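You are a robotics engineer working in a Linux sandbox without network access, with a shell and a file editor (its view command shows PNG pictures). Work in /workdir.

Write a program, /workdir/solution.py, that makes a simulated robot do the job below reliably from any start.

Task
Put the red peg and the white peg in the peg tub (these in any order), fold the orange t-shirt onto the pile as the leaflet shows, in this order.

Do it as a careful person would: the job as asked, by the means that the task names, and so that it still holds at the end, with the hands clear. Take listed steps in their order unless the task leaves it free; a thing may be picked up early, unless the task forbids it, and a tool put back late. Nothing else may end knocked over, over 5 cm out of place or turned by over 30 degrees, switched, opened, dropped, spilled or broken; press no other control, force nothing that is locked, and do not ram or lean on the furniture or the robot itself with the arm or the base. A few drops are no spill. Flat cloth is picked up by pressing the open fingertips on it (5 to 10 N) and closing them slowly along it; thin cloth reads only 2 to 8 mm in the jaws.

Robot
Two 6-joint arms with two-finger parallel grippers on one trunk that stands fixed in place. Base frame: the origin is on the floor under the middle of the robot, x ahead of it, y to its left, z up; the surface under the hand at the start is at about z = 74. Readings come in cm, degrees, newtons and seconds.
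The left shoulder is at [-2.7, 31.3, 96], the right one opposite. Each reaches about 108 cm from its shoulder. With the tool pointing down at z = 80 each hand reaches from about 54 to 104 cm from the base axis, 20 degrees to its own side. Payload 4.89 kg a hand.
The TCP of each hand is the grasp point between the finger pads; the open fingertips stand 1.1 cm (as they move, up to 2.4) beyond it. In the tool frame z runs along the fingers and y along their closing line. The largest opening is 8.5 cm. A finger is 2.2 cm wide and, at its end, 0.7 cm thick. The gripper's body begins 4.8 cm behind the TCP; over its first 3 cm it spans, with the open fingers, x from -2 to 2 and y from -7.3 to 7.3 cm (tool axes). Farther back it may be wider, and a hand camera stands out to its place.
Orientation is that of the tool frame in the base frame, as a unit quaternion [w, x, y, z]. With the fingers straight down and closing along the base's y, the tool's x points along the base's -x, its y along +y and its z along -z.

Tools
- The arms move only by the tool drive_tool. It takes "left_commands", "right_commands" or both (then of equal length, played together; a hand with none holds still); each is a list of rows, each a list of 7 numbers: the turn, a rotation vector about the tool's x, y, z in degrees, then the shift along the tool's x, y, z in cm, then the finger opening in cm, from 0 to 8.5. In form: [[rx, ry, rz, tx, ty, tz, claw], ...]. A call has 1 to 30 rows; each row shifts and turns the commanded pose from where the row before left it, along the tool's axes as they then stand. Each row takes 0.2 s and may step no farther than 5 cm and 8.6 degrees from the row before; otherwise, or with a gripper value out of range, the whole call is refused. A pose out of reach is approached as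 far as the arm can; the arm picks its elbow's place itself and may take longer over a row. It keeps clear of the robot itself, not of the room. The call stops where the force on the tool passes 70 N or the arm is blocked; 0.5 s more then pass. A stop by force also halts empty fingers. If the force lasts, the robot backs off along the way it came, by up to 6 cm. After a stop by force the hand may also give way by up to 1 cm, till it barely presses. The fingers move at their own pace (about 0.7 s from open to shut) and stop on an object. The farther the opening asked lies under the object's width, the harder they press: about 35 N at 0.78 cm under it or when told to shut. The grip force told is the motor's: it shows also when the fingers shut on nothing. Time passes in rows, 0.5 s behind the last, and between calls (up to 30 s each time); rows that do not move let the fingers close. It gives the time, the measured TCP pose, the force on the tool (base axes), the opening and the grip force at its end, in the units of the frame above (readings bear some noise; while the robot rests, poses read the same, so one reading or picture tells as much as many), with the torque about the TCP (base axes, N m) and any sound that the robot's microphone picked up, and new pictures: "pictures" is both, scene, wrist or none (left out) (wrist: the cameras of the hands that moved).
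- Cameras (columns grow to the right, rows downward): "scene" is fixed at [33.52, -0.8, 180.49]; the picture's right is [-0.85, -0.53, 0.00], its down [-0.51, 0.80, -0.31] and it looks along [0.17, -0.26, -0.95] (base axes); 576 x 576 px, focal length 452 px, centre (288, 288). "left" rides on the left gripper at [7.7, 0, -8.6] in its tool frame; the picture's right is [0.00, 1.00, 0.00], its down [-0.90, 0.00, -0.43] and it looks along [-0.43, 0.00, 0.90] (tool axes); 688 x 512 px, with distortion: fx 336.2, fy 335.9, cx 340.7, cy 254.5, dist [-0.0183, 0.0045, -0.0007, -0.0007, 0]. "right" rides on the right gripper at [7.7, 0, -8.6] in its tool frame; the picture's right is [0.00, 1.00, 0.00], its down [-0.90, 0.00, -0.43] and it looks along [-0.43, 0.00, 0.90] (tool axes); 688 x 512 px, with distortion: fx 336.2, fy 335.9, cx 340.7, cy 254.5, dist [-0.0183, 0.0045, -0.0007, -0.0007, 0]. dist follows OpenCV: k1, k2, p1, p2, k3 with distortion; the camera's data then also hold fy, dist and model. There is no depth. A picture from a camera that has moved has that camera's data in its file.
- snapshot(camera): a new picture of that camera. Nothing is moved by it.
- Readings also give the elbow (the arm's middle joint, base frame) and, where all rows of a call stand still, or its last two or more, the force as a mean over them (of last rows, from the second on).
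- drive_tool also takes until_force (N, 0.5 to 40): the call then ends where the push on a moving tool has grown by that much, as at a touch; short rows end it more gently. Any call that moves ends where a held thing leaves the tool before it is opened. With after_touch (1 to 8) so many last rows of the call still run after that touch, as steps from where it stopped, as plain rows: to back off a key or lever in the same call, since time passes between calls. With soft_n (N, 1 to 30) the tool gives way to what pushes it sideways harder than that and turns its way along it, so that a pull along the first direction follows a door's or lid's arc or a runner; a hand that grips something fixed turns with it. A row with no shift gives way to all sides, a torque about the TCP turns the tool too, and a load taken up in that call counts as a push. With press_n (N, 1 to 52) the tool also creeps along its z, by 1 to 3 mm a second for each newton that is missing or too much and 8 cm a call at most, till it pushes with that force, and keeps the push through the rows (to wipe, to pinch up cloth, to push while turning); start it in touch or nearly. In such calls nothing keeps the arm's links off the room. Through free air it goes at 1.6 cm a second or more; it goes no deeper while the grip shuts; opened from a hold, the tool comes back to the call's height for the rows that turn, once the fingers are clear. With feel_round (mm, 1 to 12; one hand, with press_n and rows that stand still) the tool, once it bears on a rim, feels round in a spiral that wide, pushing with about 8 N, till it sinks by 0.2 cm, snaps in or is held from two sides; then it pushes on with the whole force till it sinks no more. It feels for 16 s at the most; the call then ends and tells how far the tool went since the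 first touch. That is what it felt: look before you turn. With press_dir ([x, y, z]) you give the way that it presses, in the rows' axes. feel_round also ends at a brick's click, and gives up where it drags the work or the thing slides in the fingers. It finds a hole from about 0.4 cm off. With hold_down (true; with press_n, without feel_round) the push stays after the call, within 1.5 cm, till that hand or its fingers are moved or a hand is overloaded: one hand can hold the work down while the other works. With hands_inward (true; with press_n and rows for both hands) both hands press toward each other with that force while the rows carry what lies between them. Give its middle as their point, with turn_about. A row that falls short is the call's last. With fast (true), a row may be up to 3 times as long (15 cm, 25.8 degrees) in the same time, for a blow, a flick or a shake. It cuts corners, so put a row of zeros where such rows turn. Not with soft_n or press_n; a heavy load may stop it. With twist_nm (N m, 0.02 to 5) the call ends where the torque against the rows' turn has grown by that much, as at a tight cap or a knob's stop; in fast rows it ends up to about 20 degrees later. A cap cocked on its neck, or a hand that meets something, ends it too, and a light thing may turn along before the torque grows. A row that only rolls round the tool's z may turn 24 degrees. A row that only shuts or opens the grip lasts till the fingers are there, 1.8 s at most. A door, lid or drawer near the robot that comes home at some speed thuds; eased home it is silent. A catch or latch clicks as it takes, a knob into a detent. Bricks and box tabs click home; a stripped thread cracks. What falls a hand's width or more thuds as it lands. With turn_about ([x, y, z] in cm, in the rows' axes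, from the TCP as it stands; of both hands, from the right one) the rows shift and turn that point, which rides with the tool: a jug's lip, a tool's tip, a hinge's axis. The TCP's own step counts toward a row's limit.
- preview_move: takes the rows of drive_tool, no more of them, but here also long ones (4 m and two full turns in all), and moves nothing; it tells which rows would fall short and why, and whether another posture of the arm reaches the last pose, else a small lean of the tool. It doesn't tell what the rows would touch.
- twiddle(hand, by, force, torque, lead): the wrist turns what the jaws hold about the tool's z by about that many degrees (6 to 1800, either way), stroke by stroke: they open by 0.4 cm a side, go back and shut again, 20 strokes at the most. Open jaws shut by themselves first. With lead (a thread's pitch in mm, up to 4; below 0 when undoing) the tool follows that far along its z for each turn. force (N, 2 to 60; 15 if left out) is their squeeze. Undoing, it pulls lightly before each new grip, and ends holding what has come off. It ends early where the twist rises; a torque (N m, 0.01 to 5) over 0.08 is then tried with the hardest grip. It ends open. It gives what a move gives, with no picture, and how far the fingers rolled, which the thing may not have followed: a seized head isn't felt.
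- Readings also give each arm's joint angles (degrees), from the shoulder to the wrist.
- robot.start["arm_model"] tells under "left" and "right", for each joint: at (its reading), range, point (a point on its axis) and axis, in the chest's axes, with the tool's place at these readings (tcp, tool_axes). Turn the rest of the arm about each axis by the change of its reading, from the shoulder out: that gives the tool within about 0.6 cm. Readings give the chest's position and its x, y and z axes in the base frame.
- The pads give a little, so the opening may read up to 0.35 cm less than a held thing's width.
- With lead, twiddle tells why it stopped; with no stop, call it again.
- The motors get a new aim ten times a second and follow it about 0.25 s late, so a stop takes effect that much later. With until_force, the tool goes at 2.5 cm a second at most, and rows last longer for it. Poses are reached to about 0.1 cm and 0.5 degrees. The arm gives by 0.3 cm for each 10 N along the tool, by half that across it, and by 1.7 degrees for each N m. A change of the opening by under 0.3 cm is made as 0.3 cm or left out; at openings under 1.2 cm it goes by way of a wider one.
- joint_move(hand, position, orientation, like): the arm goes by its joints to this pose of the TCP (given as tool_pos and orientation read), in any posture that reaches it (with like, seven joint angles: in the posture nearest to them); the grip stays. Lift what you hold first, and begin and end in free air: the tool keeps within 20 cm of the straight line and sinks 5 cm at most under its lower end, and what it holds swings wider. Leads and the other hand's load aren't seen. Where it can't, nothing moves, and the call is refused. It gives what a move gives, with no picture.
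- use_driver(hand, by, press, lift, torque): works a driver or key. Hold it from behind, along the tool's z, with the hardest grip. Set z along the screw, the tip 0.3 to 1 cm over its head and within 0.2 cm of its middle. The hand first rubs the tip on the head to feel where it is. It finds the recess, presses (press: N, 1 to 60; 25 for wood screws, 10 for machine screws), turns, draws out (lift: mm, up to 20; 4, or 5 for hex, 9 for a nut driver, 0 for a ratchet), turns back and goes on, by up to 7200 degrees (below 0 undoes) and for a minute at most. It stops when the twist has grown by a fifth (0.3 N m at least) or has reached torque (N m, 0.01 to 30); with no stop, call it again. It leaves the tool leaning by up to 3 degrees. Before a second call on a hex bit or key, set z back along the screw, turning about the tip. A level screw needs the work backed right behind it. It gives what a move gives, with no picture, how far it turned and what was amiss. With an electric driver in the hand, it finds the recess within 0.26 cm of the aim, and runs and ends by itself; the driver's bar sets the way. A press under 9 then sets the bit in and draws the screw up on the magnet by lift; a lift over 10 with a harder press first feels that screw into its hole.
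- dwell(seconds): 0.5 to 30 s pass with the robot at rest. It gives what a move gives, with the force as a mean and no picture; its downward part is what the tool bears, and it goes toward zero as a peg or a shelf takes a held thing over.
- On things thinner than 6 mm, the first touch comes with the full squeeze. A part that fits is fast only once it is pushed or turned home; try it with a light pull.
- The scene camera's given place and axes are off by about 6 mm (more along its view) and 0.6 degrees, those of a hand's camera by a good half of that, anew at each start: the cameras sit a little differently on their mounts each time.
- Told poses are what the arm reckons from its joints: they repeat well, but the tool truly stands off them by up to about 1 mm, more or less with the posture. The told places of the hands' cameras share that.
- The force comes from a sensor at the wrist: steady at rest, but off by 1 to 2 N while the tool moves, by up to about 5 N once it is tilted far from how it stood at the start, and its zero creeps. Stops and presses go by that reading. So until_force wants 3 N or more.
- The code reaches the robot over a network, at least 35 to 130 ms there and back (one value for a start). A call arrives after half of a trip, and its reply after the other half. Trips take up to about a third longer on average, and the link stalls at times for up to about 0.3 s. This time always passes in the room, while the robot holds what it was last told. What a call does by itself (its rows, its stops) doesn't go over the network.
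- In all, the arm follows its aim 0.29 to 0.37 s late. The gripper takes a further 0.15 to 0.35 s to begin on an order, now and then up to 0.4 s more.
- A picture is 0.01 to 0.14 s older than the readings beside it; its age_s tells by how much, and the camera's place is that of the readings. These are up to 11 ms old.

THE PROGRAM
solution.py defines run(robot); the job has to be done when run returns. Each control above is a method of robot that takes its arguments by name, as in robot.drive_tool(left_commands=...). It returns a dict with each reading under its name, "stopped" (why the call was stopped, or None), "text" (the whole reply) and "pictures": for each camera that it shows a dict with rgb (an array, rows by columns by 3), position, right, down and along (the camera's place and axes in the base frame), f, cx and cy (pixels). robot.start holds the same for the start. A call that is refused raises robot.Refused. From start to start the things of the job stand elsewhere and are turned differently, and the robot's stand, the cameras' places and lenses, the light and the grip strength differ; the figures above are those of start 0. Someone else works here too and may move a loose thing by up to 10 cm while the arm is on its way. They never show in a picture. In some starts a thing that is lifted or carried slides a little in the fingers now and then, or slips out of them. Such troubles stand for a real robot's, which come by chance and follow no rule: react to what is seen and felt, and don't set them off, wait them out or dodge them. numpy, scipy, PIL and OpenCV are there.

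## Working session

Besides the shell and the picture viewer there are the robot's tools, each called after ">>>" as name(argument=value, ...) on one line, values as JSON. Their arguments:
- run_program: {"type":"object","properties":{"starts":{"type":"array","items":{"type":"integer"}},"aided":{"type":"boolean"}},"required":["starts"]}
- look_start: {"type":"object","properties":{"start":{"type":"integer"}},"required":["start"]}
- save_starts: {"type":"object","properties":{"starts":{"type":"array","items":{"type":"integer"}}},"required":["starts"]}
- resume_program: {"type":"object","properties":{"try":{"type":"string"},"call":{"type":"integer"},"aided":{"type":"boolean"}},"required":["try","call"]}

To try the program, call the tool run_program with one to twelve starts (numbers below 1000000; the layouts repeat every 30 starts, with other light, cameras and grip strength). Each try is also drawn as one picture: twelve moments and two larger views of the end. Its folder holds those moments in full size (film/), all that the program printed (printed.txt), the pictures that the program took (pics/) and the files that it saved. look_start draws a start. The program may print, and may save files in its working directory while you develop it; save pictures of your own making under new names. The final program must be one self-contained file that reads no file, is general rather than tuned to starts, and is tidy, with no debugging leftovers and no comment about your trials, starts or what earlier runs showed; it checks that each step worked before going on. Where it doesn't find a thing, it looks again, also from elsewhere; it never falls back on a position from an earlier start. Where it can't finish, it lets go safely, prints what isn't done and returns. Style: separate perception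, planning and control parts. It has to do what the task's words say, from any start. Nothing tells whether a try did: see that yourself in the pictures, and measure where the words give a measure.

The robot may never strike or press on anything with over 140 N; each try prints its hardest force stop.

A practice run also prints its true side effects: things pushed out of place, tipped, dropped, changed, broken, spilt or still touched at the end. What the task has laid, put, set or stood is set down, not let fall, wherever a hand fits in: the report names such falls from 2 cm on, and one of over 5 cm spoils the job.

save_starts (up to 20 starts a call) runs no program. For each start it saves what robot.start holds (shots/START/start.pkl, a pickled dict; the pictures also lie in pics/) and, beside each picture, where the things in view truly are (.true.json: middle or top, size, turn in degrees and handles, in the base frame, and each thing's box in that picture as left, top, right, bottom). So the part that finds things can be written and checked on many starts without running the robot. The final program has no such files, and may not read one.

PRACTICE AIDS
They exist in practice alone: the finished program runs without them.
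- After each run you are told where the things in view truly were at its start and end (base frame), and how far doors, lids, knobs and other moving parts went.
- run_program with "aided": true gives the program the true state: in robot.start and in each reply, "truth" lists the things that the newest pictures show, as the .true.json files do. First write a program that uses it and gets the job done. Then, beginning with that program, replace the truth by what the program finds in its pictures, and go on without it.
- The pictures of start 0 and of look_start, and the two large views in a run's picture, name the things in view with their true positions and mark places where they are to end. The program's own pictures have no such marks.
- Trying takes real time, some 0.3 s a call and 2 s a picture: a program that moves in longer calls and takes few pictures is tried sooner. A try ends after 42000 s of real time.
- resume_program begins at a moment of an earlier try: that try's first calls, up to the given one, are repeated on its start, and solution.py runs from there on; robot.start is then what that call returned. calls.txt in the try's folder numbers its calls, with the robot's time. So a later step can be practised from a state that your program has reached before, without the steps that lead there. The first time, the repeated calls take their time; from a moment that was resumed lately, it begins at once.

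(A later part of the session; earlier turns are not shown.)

```bash
cd /workdir; ls -la . src dev runs | head -150; wc -l src/* dev/e5.py dev/instr.py dev/lib.py dev/mock1.py
```

```text
.:
total 84
drwxr-xr-x  8 agent agent  4096 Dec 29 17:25 .
drwxr-xr-x 22 root  root   4096 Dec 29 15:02 ..
drwxr-xr-x  2 agent agent  4096 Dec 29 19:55 dev
drwxr-xr-x  2 agent agent  4096 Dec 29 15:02 pics
drwxr-xr-x 49 agent agent  4096 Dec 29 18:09 runs
drwxr-xr-x 42 agent agent  4096 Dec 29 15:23 shots
-rw-r--r--  1 agent agent 46786 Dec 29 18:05 solution.py
drwxr-xr-x  2 agent agent  4096 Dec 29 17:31 src
drwxr-xr-x  3 agent agent  4096 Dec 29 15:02 start0

dev:
total 148
drwxr-xr-x 2 agent agent  4096 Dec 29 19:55 .
drwxr-xr-x 8 agent agent  4096 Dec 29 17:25 ..
-rw-r--r-- 1 agent agent  2317 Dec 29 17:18 arm.py
-rw-r--r-- 1 agent agent  6385 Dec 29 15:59 base.py
-rw-r--r-- 1 agent agent  2575 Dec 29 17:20 chain.py
-rw-r--r-- 1 agent agent  2053 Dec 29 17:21 col.py
-rw-r--r-- 1 agent agent   854 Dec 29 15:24 e1.py
-rw-r--r-- 1 agent agent  3088 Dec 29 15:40 e2.py
-rw-r--r-- 1 agent agent  4661 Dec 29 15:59 e3.py
-rw-r--r-- 1 agent agent  1184 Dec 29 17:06 e4.py
-rw-r--r-- 1 agent agent 14752 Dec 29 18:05 e5.py
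-rw-r--r-- 1 agent agent   862 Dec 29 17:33 e6.py
-rw-r--r-- 1 agent agent  1641 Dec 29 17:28 instr.py
-rw-r--r-- 1 agent agent 44108 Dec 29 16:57 layouts.pkl
-rw-r--r-- 1 agent agent  1919 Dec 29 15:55 layouts.py
-rw-r--r-- 1 agent agent  2318 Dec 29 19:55 lib.py
-rw-r--r-- 1 agent agent   354 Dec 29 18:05 mk.sh
-rw-r--r-- 1 agent agent  1584 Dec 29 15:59 mock0.py
-rw-r--r-- 1 agent agent  4080 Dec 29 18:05 mock1.py
-rw-r--r-- 1 agent agent   378 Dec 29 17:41 mockall.sh
-rw-r--r-- 1 agent agent   674 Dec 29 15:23 ortho.py
-rw-r--r-- 1 agent agent  1202 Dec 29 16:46 sheet.py

runs:
total 196
drwxr-xr-x 49 agent agent 4096 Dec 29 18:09 .
drwxr-xr-x  8 agent agent 4096 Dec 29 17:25 ..
drwxr-xr-x  4 agent agent 4096 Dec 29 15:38 003_start4
drwxr-xr-x  4 agent agent 4096 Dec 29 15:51 004_start22
drwxr-xr-x  4 agent agent 4096 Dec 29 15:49 004_start28
drwxr-xr-x  4 agent agent 4096 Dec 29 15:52 004_start4
drwxr-xr-x  4 agent agent 4096 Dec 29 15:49 004_start6
drwxr-xr-x  4 agent agent 4096 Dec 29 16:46 005_start0
drwxr-xr-x  4 agent agent 4096 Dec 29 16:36 005_start14
drwxr-xr-x  4 agent agent 4096 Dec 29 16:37 005_start16
drwxr-xr-x  4 agent agent 4096 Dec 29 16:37 005_start17
drwxr-xr-x  4 agent agent 4096 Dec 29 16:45 005_start19
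drwxr-xr-x  4 agent agent 4096 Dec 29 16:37 005_start20
drwxr-xr-x  4 agent agent 4096 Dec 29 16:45 005_start22
drwxr-xr-x  4 agent agent 4096 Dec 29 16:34 005_start24
drwxr-xr-x  4 agent agent 4096 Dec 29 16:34 005_start28
drwxr-xr-x  4 agent agent 4096 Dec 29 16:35 005_start4
drwxr-xr-x  4 agent agent 4096 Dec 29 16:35 005_start6
drwxr-xr-x  4 agent agent 4096 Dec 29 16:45 005_start8
drwxr-xr-x  4 agent agent 4096 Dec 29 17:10 006_start10
drwxr-xr-x  4 agent agent 4096 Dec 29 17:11 006_start15
drwxr-xr-x  4 agent agent 4096 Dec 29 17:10 006_start5
drwxr-xr-x  4 agent agent 4096 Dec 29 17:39 007_start10
drwxr-xr-x  4 agent agent 4096 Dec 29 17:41 007_start15
drwxr-xr-x  4 agent agent 4096 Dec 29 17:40 007_start5
drwxr-xr-x  4 agent agent 4096 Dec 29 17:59 008_start0
drwxr-xr-x  4 agent agent 4096 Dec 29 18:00 008_start12
drwxr-xr-x  4 agent agent 4096 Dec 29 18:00 008_start14
drwxr-xr-x  4 agent agent 4096 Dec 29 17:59 008_start16
drwxr-xr-x  4 agent agent 4096 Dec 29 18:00 008_start17
drwxr-xr-x  4 agent agent 4096 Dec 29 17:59 008_start19
drwxr-xr-x  4 agent agent 4096 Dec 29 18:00 008_start22
drwxr-xr-x  4 agent agent 4096 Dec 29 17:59 008_start24
drwxr-xr-x  4 agent agent 4096 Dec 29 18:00 008_start28
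drwxr-xr-x  4 agent agent 4096 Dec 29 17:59 008_start4
drwxr-xr-x  4 agent agent 4096 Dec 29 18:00 008_start6
drwxr-xr-x  4 agent agent 4096 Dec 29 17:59 008_start8
drwxr-xr-x  4 agent agent 4096 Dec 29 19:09 009_start0
drwxr-xr-x  4 agent agent 4096 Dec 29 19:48 009_start12
drwxr-xr-x  4 agent agent 4096 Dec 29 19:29 009_start14
drwxr-xr-x  4 agent agent 4096 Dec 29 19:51 009_start16
drwxr-xr-x  4 agent agent 4096 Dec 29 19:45 009_start17
drwxr-xr-x  4 agent agent 4096 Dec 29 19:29 009_start19
drwxr-xr-x  4 agent agent 4096 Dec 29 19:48 009_start22
drwxr-xr-x  4 agent agent 4096 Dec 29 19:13 009_start24
drwxr-xr-x  4 agent agent 4096 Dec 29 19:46 009_start28
drwxr-xr-x  4 agent agent 4096 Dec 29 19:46 009_start4
drwxr-xr-x  4 agent agent 4096 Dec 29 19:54 009_start6
drwxr-xr-x  4 agent agent 4096 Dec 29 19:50 009_start8

src:
total 44
drwxr-xr-x 2 agent agent  4096 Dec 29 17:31 .
drwxr-xr-x 8 agent agent  4096 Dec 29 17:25 ..
-rw-r--r-- 1 agent agent  6831 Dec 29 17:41 10_geometry.py
-rw-r--r-- 1 agent agent  4979 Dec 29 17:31 20_perception.py
-rw-r--r-- 1 agent agent 11744 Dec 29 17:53 30_routes.py
-rw-r--r-- 1 agent agent  5016 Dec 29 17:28 40_control.py
  159 src/10_geometry.py
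  105 src/20_perception.py
  240 src/30_routes.py
  102 src/40_control.py
  196 dev/e5.py
   30 dev/instr.py
   37 dev/lib.py
   48 dev/mock1.py
  917 total
```

```bash
cd /workdir; cat src/10_geometry.py src/20_perception.py
```

```text
from dataclasses import dataclass, replace
from itertools import product

import cv2
import numpy as np
from scipy.spatial.distance import cdist
from scipy.spatial.transform import Rotation

# Lengths are in cm and angles in degrees. Work is planned in the table's frame:
# a runs inward from its near edge, b to the left, h up from its top.

HANDS = ('left', 'right')
SIDE = {'left': 1, 'right': -1}
TABLE_Z = 74.0
UP = np.array([0., 0., 1.])


class Trouble(Exception):
    """A step could not be planned or did not work."""


# ---------------------------------------------------------------- geometry

def unit(v):
    v = np.asarray(v, float)
    return v / np.linalg.norm(v, axis=-1, keepdims=True)


def heading(v):
    return float(np.degrees(np.arctan2(v[1], v[0])))


def towards(angle):
    return np.array([np.cos(np.radians(angle)), np.sin(np.radians(angle))])


def wrap(angle):
    return (angle + 180) % 360 - 180


@dataclass
class Frame:
    """A level frame: its origin and the heading of its first axis."""
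    origin: np.ndarray
    angle: float

    @property
    def axes(self):
        return np.array([towards(self.angle), towards(self.angle + 90)])

    def local(self, points):
        return (np.asarray(points, float) - self.origin) @ self.axes.T

    def outer(self, points):
        return self.origin + np.asarray(points, float) @ self.axes

    def direction(self, v):
        """A direction of the robot's base frame in this frame."""
        return np.append(self.axes @ np.asarray(v[:2], float), v[2])

    def place(self, p):
        """A point of the robot's base frame in this frame, with its height over the table."""
        return np.append(self.local(p[:2]), p[2] - TABLE_Z)


# ---------------------------------------------------------------- arm model
# A spot is [a, b, h, yaw, lean_a, lean_b]: where the fingertips are, the heading of the
# tool's -x (its camera is behind) and the way and angle by which the fingers lean.

FINGER_TIP = 2.4
FINGER_HALF_WIDTH = 1.1
HAND_CAMERA = np.array([7.7, 0., -8.6])
UPPER_ARM, FOREARM, WRIST_SIDE, WRIST_LINK, TOOL_LENGTH = 42.5, 39.2, 13.4, 10.0, 24.2
LONGEST, SHORTEST, MOST_ROLL, MOST_RISE = 80.8, 20.0, 163.0, 120.0
TRUNK_FRONT, TRUNK_TOP = 18.0, 11.0
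# Spheres that cover the gripper: centre in tool axes, and radius.
TOOL_SPHERES = np.array([[0, 0, -26, 4.6], [0, 0, -20, 4.3], [0, 0, -15, 4.3], [0, 0, -10.5, 4.2],
                         [7.3, 0, -10, 2.9], [0, 4.4, -6, 2.2], [0, -4.4, -6, 2.2], [0, 0, -6, 2.2],
                         [0, 0, -2, 2.0], [0, 0, 1, 2.0]])
FINGER_SPHERES = 2


def tool_poses(spots):
    """TCP positions and orientations of spots."""
    spots = np.atleast_2d(spots)
    yaw = np.radians(spots[:, 3])
    c, s, o = np.cos(yaw), np.sin(yaw), np.zeros(len(spots))
    down = np.array([[-c, -s, o], [-s, c, o], [o, o, o - 1]]).transpose(2, 0, 1)
    lean = Rotation.from_rotvec(np.stack([spots[:, 5], -spots[:, 4], o], 1), degrees=True)
    turn = lean.as_matrix() @ down
    clear = FINGER_HALF_WIDTH * np.abs(turn[:, 2, :1])
    return spots[:, :3] - FINGER_TIP * turn[:, :, 2] + clear * UP, turn


def spot_of(position, turn, yaw_near):
    """The spot of a TCP pose, with the yaw that is nearest to yaw_near."""
    along = turn[:, 2]
    level = np.hypot(*along[:2])
    lean = along[:2] / max(level, 1e-9) * np.degrees(np.arctan2(level, -along[2]))
    upright = Rotation.from_rotvec([-lean[1], lean[0], 0], degrees=True).as_matrix() @ turn
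    yaw = yaw_near + wrap(heading(-upright[:, 0]) - yaw_near)
    tip = position + FINGER_TIP * along - FINGER_HALF_WIDTH * abs(turn[2, 0]) * UP
    return np.array([*tip, yaw, *lean])


class Arm:
    """Reach and bulk of one arm, in the given frame."""

    def __init__(self, hand, frame):
        self.side = SIDE[hand]
        self.frame = frame
        self.base = frame.place([6.0, 42.0 * self.side, 96.0])
        self.ahead = -frame.angle

    def bearing(self, point):
        return self.ahead + wrap(heading(np.asarray(point[:2]) - self.base[:2]) - self.ahead)

    def distance(self, point):
        return float(np.linalg.norm(np.asarray(point[:2]) - self.base[:2]))

    def rest(self, outward=40):
        bearing = self.ahead + outward * self.side
        return np.array([*(self.base[:2] + 52 * towards(bearing)), 38, bearing, 0, 0])

    def posture(self, spots):
        """For each spot: how hard it is on the arm (inf if out of reach), and spheres over the arm."""
        spots = np.atleast_2d(spots)
        tcp, turn = tool_poses(spots)
        wrist3 = tcp - TOOL_LENGTH * turn[:, :, 2]
        out = wrist3 - self.base
        radius = np.hypot(out[:, 0], out[:, 1])
        swing = np.arctan2(out[:, 1], out[:, 0]) + self.side * np.arcsin(np.minimum(1, WRIST_SIDE / radius))
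        forward = np.stack([np.cos(swing), np.sin(swing), 0 * swing], 1)
        left = np.cross(UP, forward)
        wrist2 = wrist3 - WRIST_LINK * unit(np.cross(turn[:, :, 2], left))
        wrist1 = wrist2 + self.side * WRIST_SIDE * left
        span = np.linalg.norm(wrist1 - self.base, axis=1)
        rise = np.arctan2(wrist1[:, 2] - self.base[2], ((wrist1 - self.base) * forward).sum(1)) + np.arccos(
            np.clip((UPPER_ARM ** 2 + span ** 2 - FOREARM ** 2) / (2 * UPPER_ARM * span), -1, 1))
        elbow = self.base + UPPER_ARM * (forward * np.cos(rise)[:, None] + UP * np.sin(rise)[:, None])
        link = (wrist3 - wrist2) / WRIST_LINK
        roll = np.degrees(np.arctan2((turn[:, :, 0] * np.cross(turn[:, :, 2], link)).sum(1),
                                     -(turn[:, :, 0] * link).sum(1)))
        wound = spots[:, 3] - self.ahead - wrap(np.degrees(swing) - self.ahead)
        fine = ((span < LONGEST) & (span > SHORTEST) & (radius > 22) & (rise < np.radians(MOST_RISE))
                & (np.abs(roll) < MOST_ROLL) & (np.abs(wound) < 215) & ((np.abs(wound) < 120) | (wound * roll > 0)))
        strain = (np.maximum(0, span - 78) / 1.5) ** 2 + (np.maximum(0, 28 - np.minimum(span, radius)) / 5) ** 2

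        inner = -self.side * 13.8 * left
        links = [(self.base + inner, elbow + inner, 4, 7.5), (elbow, wrist1, 7, 4.4),
                 (wrist1, wrist2, 3, 4.6), (wrist2, (wrist2 + wrist3) / 2, 2, 4.6)]
        centres = [p + (q - p) * t for p, q, count, _ in links for t in np.linspace(0, 1, count)]
        centres += [tcp + turn @ sphere[:3] for sphere in TOOL_SPHERES]
        centres = np.stack(centres, 1)
        radii = np.array([size for _, _, count, size in links for _ in range(count)] + list(TOOL_SPHERES[:, 3]))
        off_trunk = np.hypot(np.maximum(0, self.frame.outer(centres[:, :, :2])[:, :, 0] - TRUNK_FRONT),
                             np.maximum(0, centres[:, :, 2] - TRUNK_TOP))
        fine &= (off_trunk > radii)[:, 11:].all(1)
        return np.where(fine, strain, np.inf), centres, radii


# ---------------------------------------------------------------- perception

PIXEL = 0.2
FINGER_ROW = 298
# Ranges of hue, and the least saturation and brightness.
COLOURS = {'orange': (10, 36, 0.40, 0.12), 'yellow': (39, 66, 0.42, 0.2), 'blue': (204, 232, 0.33, 0.08),
           'red': (-22, 9, 0.42, 0.15)}


def disc(radius):
    size = 2 * int(round(radius / PIXEL)) + 1
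    return cv2.getStructuringElement(cv2.MORPH_ELLIPSE, (size, size))


def morph(mask, how, radius):
    return cv2.morphologyEx(mask.astype(np.uint8), how, disc(radius)) > 0


def filled(mask):
    outlines = cv2.findContours(mask.astype(np.uint8), cv2.RETR_EXTERNAL, cv2.CHAIN_APPROX_NONE)[0]
    return cv2.drawContours(np.zeros(mask.shape, np.uint8), outlines, -1, 1, -1) > 0


def blobs(mask, least):
    """The connected parts of a mask that cover so many square cm, the largest first."""
    _, labels, stats, _ = cv2.connectedComponentsWithStats(mask.astype(np.uint8))
    order = 1 + np.argsort(-stats[1:, cv2.CC_STAT_AREA])
    return [labels == k for k in order if stats[k, cv2.CC_STAT_AREA] * PIXEL ** 2 >= least]


class TopView:
    """A picture redrawn as a map of the level plane at some height over the table."""

    def __init__(self, picture, centre, half, height):
        steps = np.arange(half, -half, -PIXEL)
        self.grid = np.stack(np.meshgrid(centre[0] + steps, centre[1] + steps, indexing='ij'), -1)
        rays = np.dstack([self.grid, np.full(self.grid.shape[:2], height)]) - picture['position']
        depth = np.maximum(rays @ picture['along'], 1e-3)
        x, y = rays @ picture['right'] / depth, rays @ picture['down'] / depth
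        k1, k2, p1, p2, k3 = picture.get('dist', (0,) * 5)
        r2 = np.minimum(x * x + y * y, 4)
        gain = 1 + r2 * (k1 + r2 * (k2 + r2 * k3))
        column = picture['cx'] + picture['f'] * (x * gain + 2 * p1 * x * y + p2 * (r2 + 2 * x * x))
        row = picture['cy'] + picture.get('fy', picture['f']) * (y * gain + p1 * (r2 + 2 * y * y) + 2 * p2 * x * y)
        rows, columns = picture['rgb'].shape[:2]
        self.seen = ((r2 < 4) & (column >= 0) & (column <= columns - 1) & (row >= 0)
                     & (row <= (FINGER_ROW if picture['on_hand'] else rows - 1)))
        rgb = cv2.remap(picture['rgb'], np.float32(column), np.float32(row), cv2.INTER_LINEAR)
        self.rgb = cv2.GaussianBlur(np.float32(rgb) / 255, (0, 0), 0.7)
        self.hue, self.saturation, self.brightness = cv2.split(cv2.cvtColor(self.rgb, cv2.COLOR_RGB2HSV))

    def colour(self, name):
        low, high, saturation, brightness = COLOURS[name]
        return (self.seen & ((self.hue - low) % 360 < high - low)
                & (self.saturation > saturation) & (self.brightness > brightness))

    def whole(self, mask):
        """Whether a thing lies all within what the picture shows."""
        unseen = ~self.seen
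        unseen[[0, -1]] = unseen[:, [0, -1]] = True
        return not (morph(mask, cv2.MORPH_DILATE, 0.4) & unseen).any()

    def shirt(self):
        """The shirt's mask with its print; the pictures on the leaflet are smaller."""
        parts = blobs(filled(morph(morph(self.colour('orange'), cv2.MORPH_CLOSE, 0.4), cv2.MORPH_OPEN, 0.4)), 120)
        return parts[0] if parts else None


def extreme(points, direction):
    """The middle of the few points that lie farthest in a direction."""
    along = points @ unit(direction)
    return points[along > along.max() - 0.25].mean(0)


def sides(points, stations):
    """The least and the greatest second coordinate of the points at each value of the first."""
    rows = [points[np.abs(points[:, 0] - station) < 0.3, 1] for station in stations]
    return np.array([(row.min(), row.max()) if len(row) else (0, 0) for row in rows]).T


def sleeve_ends(points):
    """The two ends of a heap's longest diameter, the left one first."""
    hull = cv2.convexHull(np.float32(points))[:, 0].astype(float)
    gaps = cdist(hull, hull)
    return sorted(hull[list(np.unravel_index(gaps.argmax(), gaps.shape))], key=lambda p: -p[1])


def body_frame(points, straight):
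    """The frame of a shirt that lies with its collar away: from the middle of its near edge along its
    middle line. Its sides are taken to be straight for so far."""
    frame = Frame(points.mean(0), 0.0)
    for _ in range(5):
        local = frame.local(points)
        near, far = np.percentile(local[:, 0], 1) - 0.3, local[:, 0].max()
        stations = near + np.arange(3, straight, 1.0)
        middles = sides(local, stations).mean(0)
        if far - near > straight + 10:
            collar = local[(local[:, 0] > far - 4.5) & (np.abs(local[:, 1]) < 14), 1]
            if len(collar):
                stations, middles = np.append(stations, [far - 3] * 3), np.append(middles, [collar.mean()] * 3)
        slope, offset = np.polyfit(stations, middles, 1)
        frame = Frame(frame.outer([near, offset + slope * near]), frame.angle + np.degrees(np.arctan(slope)))
    return frame
```

```bash
cd /workdir; cat src/30_routes.py src/40_control.py
```

```text
# ---------------------------------------------------------------- planning: routes for the arms

TRAVEL_HEIGHT = 20.0
LEANS = np.array([(i + j / 2, j * 0.866) for i, j in product(range(-6, 7), repeat=2)]) * 11.0
LEANS = LEANS[np.linalg.norm(LEANS, axis=1) < 57]
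PITCHES = np.arange(-48, 49, 4.0)


@dataclass
class Key:
    """A place that the fingertips pass. The planner picks the lean: any ('free'), one that keeps
    both fingertips at one height ('level') or the wished one ('fixed')."""
    point: np.ndarray
    height: float
    turn: float = 0.0
    wish: tuple = (0.0, 0.0)
    mode: str = 'free'
    steady: float = 1.0


@dataclass
class Hold:
    """A place where a hand takes hold, the heading along which it closes, and by how much that may differ."""
    point: np.ndarray
    height: float
    closing: float
    opening: float = 3.0
    wish: tuple = (0.0, 0.0)
    slack: float = 45.0
    hover: float = 6.0


@dataclass
class Box:
    """Something that stands on the table."""
    frame: Frame
    half: tuple
    height: float

    def distance(self, points):
        return np.linalg.norm(np.maximum(0, np.abs(self.frame.local(points)) - self.half), axis=-1)


@dataclass
class Plan:
    """Holds, and for each named leg of the way the spots of each hand."""
    cost: float
    holds: dict
    legs: dict


class Planner:
    """Finds yaws and leans that keep both arms in reach and clear of each other and of the things."""

    def __init__(self, frame):
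        self.arms = {hand: Arm(hand, frame) for hand in HANDS}
        self.natural = 90 - frame.angle
        self.boxes = {}

    def options(self, hand, key, yaw, steady):
        """The spots that serve a key, with their costs and spheres."""
        arm, wish = self.arms[hand], np.asarray(key.wish, float)
        leans = {'fixed': wish[None], 'level': PITCHES[:, None] * towards(yaw),
                 'free': LEANS @ Frame(0, arm.bearing(key.point)).axes}[key.mode]
        spots = np.column_stack([np.tile([*key.point, key.height, yaw], (len(leans), 1)), leans])
        cost, centres, radii = arm.posture(spots)
        cost += (np.linalg.norm(leans - wish, axis=1) / 30) ** 2
        bulk, reach = centres[:, :-FINGER_SPHERES], radii[:-FINGER_SPHERES]
        under = bulk[:, :, 2] - reach
        hits = under < 1.0
        for box in self.boxes.values():
            hits |= np.hypot(box.distance(bulk[:, :, :2]), np.maximum(0, bulk[:, :, 2] - box.height)) < reach + 0.7
        fine = np.isfinite(cost) & ~hits.any(1)
        return spots[fine], cost[fine], centres[fine], radii, steady

    @staticmethod
    def change(before, after):
        return after[4] * (cdist(before[0][:, 4:], after[0][:, 4:]) / 20) ** 2

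    def alone(self, stages):
        """The least cost of one arm's way if the other arm weren't there."""
        if any(len(stage[0]) == 0 for stage in stages):
            return np.inf
        cost = stages[0][1]
        for before, after in zip(stages, stages[1:]):
            cost = (cost[:, None] + self.change(before, after)).min(0) + after[1]
        return cost.min()

    @staticmethod
    def crowding(left, right):
        radii, count = left[3], len(left[3])
        gap = cdist(left[2].reshape(-1, 3), right[2].reshape(-1, 3)).reshape(len(left[0]), count, -1, count)
        gap = ((gap - radii).min(3) - radii[:, None]).min(1)
        return np.where(gap < 1.5, np.inf, (np.maximum(0, 4.5 - gap) / 2) ** 2)

    def together(self, left, right):
        """The cheapest ways of both arms through their stages: the cost and each arm's spots."""
        cost, trail = np.zeros((1, 1)), []
        for k in range(1, len(left)):
            by_left = cost[:, None, :] + self.change(left[k - 1], left[k])[:, :, None]
            by_right = by_left.min(0)[:, :, None] + self.change(right[k - 1], right[k])[None]
            trail.append((by_left.argmin(0), by_right.argmin(1)))
            cost = by_right.min(1) + left[k][1][:, None] + right[k][1] + self.crowding(left[k], right[k])
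            if not np.isfinite(cost).any():
                return np.inf, None
        i, j = np.unravel_index(cost.argmin(), cost.shape)
        spots = []
        for k in range(len(left) - 1, 0, -1):
            spots.append((left[k][0][i], right[k][0][j]))
            from_left, from_right = trail[k - 1]
            j = from_right[i, j]
            i = from_left[i, j]
        return cost.min(), dict(zip(HANDS, np.array(spots[::-1]).transpose(1, 0, 2)))

    def untwist(self, tips, sense):
        """Places that take two hands round each other, from tips till each is on its own side."""
        line = tips[0, :2] - tips[1, :2]
        twist = wrap(heading(line) - self.natural)
        if abs(twist) > 150 and twist * sense < 0:
            twist += 360 * sense
        count = int(max(0, abs(twist) - 45) / 18 + 0.99)
        middle, height = tips[:, :2].mean(0), np.maximum(tips[:, 2], TRAVEL_HEIGHT)
        places = [np.column_stack([tips[:, :2], height])] if count or (tips[:, 2] < 13).any() else []
        for k in range(1, count + 1):
            half = towards(heading(line) - np.sign(twist) * 18 * k) * max(np.linalg.norm(line) / 2, min(13, 7 + 1.5 * k))
            places.append(np.column_stack([[middle + half, middle - half], height]))
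        return places

    def way(self, start, goal, sense):
        """Places of both hands' fingertips between start and goal."""
        first, last = self.untwist(start, sense), self.untwist(goal, sense)[::-1]
        p, q = ([start] + first)[-1], (last + [goal])[0]
        count = max(2, int(np.linalg.norm(q - p, axis=1).max() / 14) + 1)
        between = [p + (q - p) * k / count for k in range(1, count)]
        for place in between:
            place[:, 2] = np.maximum(place[:, 2], TRAVEL_HEIGHT)
        return np.array(first + between + last)

    def solve(self, start, choices, names, senses):
        """choices: for each hand a list of (cost, yaw, keys); the way to the first key is put before them."""
        best = (np.inf, None)
        goal = np.array([[*choices[hand][0][2][0].point, choices[hand][0][2][0].height] for hand in HANDS])
        here = np.array([start[hand][:3] for hand in HANDS])
        ways = {way.tobytes(): way for way in (self.way(here, goal, sense) for sense in senses)}
        for way in ways.values():
            ranked = []
            for index, hand in enumerate(HANDS):
                origin = (start[hand][None], np.zeros(1), None, None, 1.0)
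                gone = np.linalg.norm(np.diff([here[index], *way[:, index], goal[index]], axis=0), axis=1) + 3
                found = []
                for cost, yaw, keys in choices[hand]:
                    work = [self.options(hand, key, yaw + key.turn, key.steady) for key in keys]
                    if not np.isfinite(self.alone(work)):
                        continue
                    yaws = start[hand][3] + (yaw - start[hand][3]) * np.cumsum(gone)[:-1] / gone.sum()
                    stages = [origin] + [self.options(hand, Key(tip[:2], tip[2]), y, 0.5)
                                         for tip, y in zip(way[:, index], yaws)] + work
                    found.append((cost + self.alone(stages), cost, stages))
                ranked.append(sorted((f for f in found if np.isfinite(f[0])), key=lambda f: f[0])[:5])
            for left, right in sorted(product(*ranked), key=lambda pair: pair[0][0] + pair[1][0])[:10]:
                if left[0] + right[0] > best[0] - 1:
                    break
                cost, spots = self.together(left[2], right[2])
                if cost + left[1] + right[1] < best[0]:
                    labels = np.array(['travel'] * len(way) + names)
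                    best = (cost + left[1] + right[1],
                            {name: {hand: spots[hand][labels == name] for hand in HANDS} for name in dict.fromkeys(labels)})
        return best

    def staying(self, spot, count=1):
        return [(0.0, spot[3], [Key(spot[:2], spot[2], 0, spot[4:], 'fixed', 0.5)] * count)]

    def travel(self, start, goals):
        """Spots that take the empty hands to goals; a hand without one goes to rest."""
        choices = {hand: self.staying(goals.get(hand, self.arms[hand].rest())) for hand in HANDS}
        legs = self.solve(start, choices, ['travel'], (1, -1))[1]
        return legs and legs['travel']

    @staticmethod
    def refined(holds, legs):
        """The legs with keys put into their long stretches, but for those that go at a set pace."""
        last = {hand: Key(hold.point, hold.height, 0, hold.wish) for hand, hold in holds.items()}
        result = {}
        for name, leg in legs.items():
            result[name] = {hand: [] for hand in leg}
            for keys in zip(*leg.values()):
                length = max(np.hypot(np.linalg.norm(key.point - last[hand].point), key.height - last[hand].height)
                             for hand, key in zip(leg, keys))
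                count = 1 if keys[0].steady >= 30 else int(length / 11) + 1
                for hand, key in zip(leg, keys):
                    lines = {field: np.linspace(getattr(last[hand], field), getattr(key, field), count + 1)
                             for field in ('point', 'height', 'turn', 'wish')}
                    result[name][hand] += [replace(key, **{field: line[k] for field, line in lines.items()})
                                           for k in range(1, count + 1)]
                    last[hand] = key
        return result

    def cycle(self, start, holds, legs, senses=(1, -1)):
        """A plan to take holds and go through legs (name: hand: keys); None if there is none."""
        legs = self.refined(holds, legs)
        names = ['travel', 'down'] + [name for name, leg in legs.items() for _ in next(iter(leg.values()))]
        choices = {}
        for hand, arm in self.arms.items():
            if hand not in holds:
                choices[hand] = self.staying(arm.rest(), len(names))
                continue
            hold = holds[hand]
            keys = [Key(hold.point, hold.height + hold.hover, 0, hold.wish, 'level', 0.5),
                    Key(hold.point, hold.height, 0, hold.wish, 'level', 30)]
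            keys += [key for leg in legs.values() for key in leg[hand]]
            bearing = arm.bearing(hold.point)
            offsets = [offset for offset in range(-90, 91, 15) if abs(offset) <= hold.slack]
            choices[hand] = []
            for offset, flip in product(offsets, (90, -90)):
                roll = wrap(hold.closing + flip + offset - bearing)
                choices[hand].append(((offset / 9) ** 2 + (roll / 130) ** 2, bearing + roll, keys))
        cost, spots = self.solve(start, choices, names, senses)
        if spots is None:
            return None
        for name in spots.keys() - {'travel'}:
            spots[name] = {hand: spots[name][hand] for hand in holds}
        return Plan(cost, holds, spots)

    def viewpoints(self, hand, centre, radius, height=0.0):
        """Spots from which the hand's camera sees a disc over its fingers, the steepest first."""
        arm, spots = self.arms[hand], []
        for lean in (-10, 0, 8, 16, 24, 32, 40):
            yaw = arm.bearing(centre)
            spot = np.array([0, 0, 0, yaw, *(lean * towards(yaw))])
            tcp, turn = tool_poses(spot)
            slant = np.radians(lean + 10.5)
            away = max(24, radius * (2.5 * np.cos(slant) + np.sin(slant)))
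            camera = np.append(centre - away * np.sin(slant) * towards(yaw), height + away * np.cos(slant))
            spot[:3] = camera - turn[0] @ HAND_CAMERA - tcp[0]
            spot[2] = max(spot[2], 14)
            if arm.posture(spot)[0][0] < 1:
                spots.append(spot)
        return spots


# ---------------------------------------------------------------- control

class Hands:
    """Drives the arms through spots and takes pictures, in the work frame."""

    def __init__(self, robot):
        self.robot = robot
        self.reading = robot.start
        self.frame = Frame(np.zeros(2), 0.0)
        self.yaw = dict.fromkeys(HANDS, 0.0)
        self.opening = {hand: min(8.5, robot.start[hand + '_width']) for hand in HANDS}

    def set_frame(self, frame):
        self.yaw = {hand: yaw + self.frame.angle - frame.angle for hand, yaw in self.yaw.items()}
        self.frame = frame

    def pose(self, hand):
        w, x, y, z = self.reading[hand + '_orientation']
        turn = Rotation.from_euler('z', -self.frame.angle, degrees=True) * Rotation.from_quat([x, y, z, w])
        return self.frame.place(self.reading[hand + '_tool_pos']), turn.as_matrix()

    def spots(self, hands=HANDS):
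        return {hand: spot_of(*self.pose(hand), self.yaw[hand]) for hand in hands}

    def width(self, hand):
        return self.reading[hand + '_width']

    def steps(self, tracks, step, turn):
        """The tracks cut into steps that fit a row, the same number for each hand."""
        last, cut = self.spots(tracks), {hand: [] for hand in tracks}
        for goals in zip(*tracks.values()):
            for count in range(1, 200):
                lines = [np.linspace(last[hand], goal, count + 1) for hand, goal in zip(tracks, goals)]
                if all(np.linalg.norm(np.diff(p, axis=0), axis=1).max() <= step
                       and Rotation.from_matrix(t[:-1].transpose(0, 2, 1) @ t[1:]).magnitude().max() <= np.radians(turn)
                       for p, t in map(tool_poses, lines)):
                    break
            for hand, line in zip(tracks, lines):
                cut[hand] += list(line[1:])
                last[hand] = line[-1]
        return cut

    def rows(self, hand, spots, openings):
        position, turn = self.pose(hand)
        rows = []
        for p, t, opening in zip(*tool_poses(np.array(spots)), openings):
            spin = Rotation.from_matrix(turn.T @ t).as_rotvec(degrees=True)
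            rows.append([*map(float, spin), *map(float, turn.T @ (p - position)), float(opening)])
            position, turn = p, t
        return rows

    def drive(self, rows, **how):
        try:
            self.reading = self.robot.drive_tool(**{hand + '_commands': rows[hand] for hand in rows}, **how)
        except self.robot.Refused as refusal:
            raise Trouble(f'a move was refused: {refusal}') from None
        for hand in rows:
            self.opening[hand] = rows[hand][-1][6]
        return self.reading['stopped']

    def follow(self, tracks, opening=None, step=4.9, rest=0, **how):
        """Goes through the spots. Tells whether it ended on a touch that was asked for."""
        cut = self.steps(tracks, *((14.9, 25.5) if how.get('fast') else (step, 8.5)))
        rows = {}
        for hand, spots in cut.items():
            spots += spots[-1:] * rest
            rows[hand] = self.rows(hand, spots, [(opening or {}).get(hand, self.opening[hand])] * len(spots))
        count = len(next(iter(rows.values())))
        for first in range(0, count, 30):
            stopped = self.drive({hand: rows[hand][first:first + 30] for hand in rows}, **how)
            for hand in cut:
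                middle = cut[hand][min(count - 1, first + 15)][3] if stopped else cut[hand][min(count, first + 30) - 1][3]
                self.yaw[hand] = spot_of(*self.pose(hand), middle)[3]
            if stopped and 'until_force' in how:
                return True
            if stopped:
                raise Trouble(f'a move was stopped: {stopped}')
        for hand, spot in self.spots(cut).items():
            if np.linalg.norm(spot[:3] - cut[hand][-1][:3]) > 2.0:
                raise Trouble(f'the {hand} hand fell short')
        return False

    def grip(self, openings, **how):
        """Rows that only move the fingers; openings: hand: one opening for each row."""
        if self.drive({hand: [[0.0] * 6 + [float(w)] for w in openings[hand]] for hand in openings}, **how):
            raise Trouble(f'the grip was stopped: {self.reading["stopped"]}')

    def pinch(self, hands, force=7):
        """Presses the open fingertips on the cloth and closes them along it."""
        self.grip({hand: [self.opening[hand]] * 2 + [self.opening[hand] / 2, 0, 0] for hand in hands}, press_n=force)

    def rise(self, hands, by):
        self.follow({hand: [spot + [0, 0, by, 0, 0, 0]] for hand, spot in self.spots(hands).items()})

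    def picture(self, camera):
        """A new picture, with its camera's place and axes in the work frame."""
        picture = dict(self.robot.snapshot(camera=camera)['pictures'][camera])
        picture.update({axis: self.frame.direction(picture[axis]) for axis in ('right', 'down', 'along')},
                       position=self.frame.place(picture['position']), on_hand=camera in HANDS)
        return picture
```

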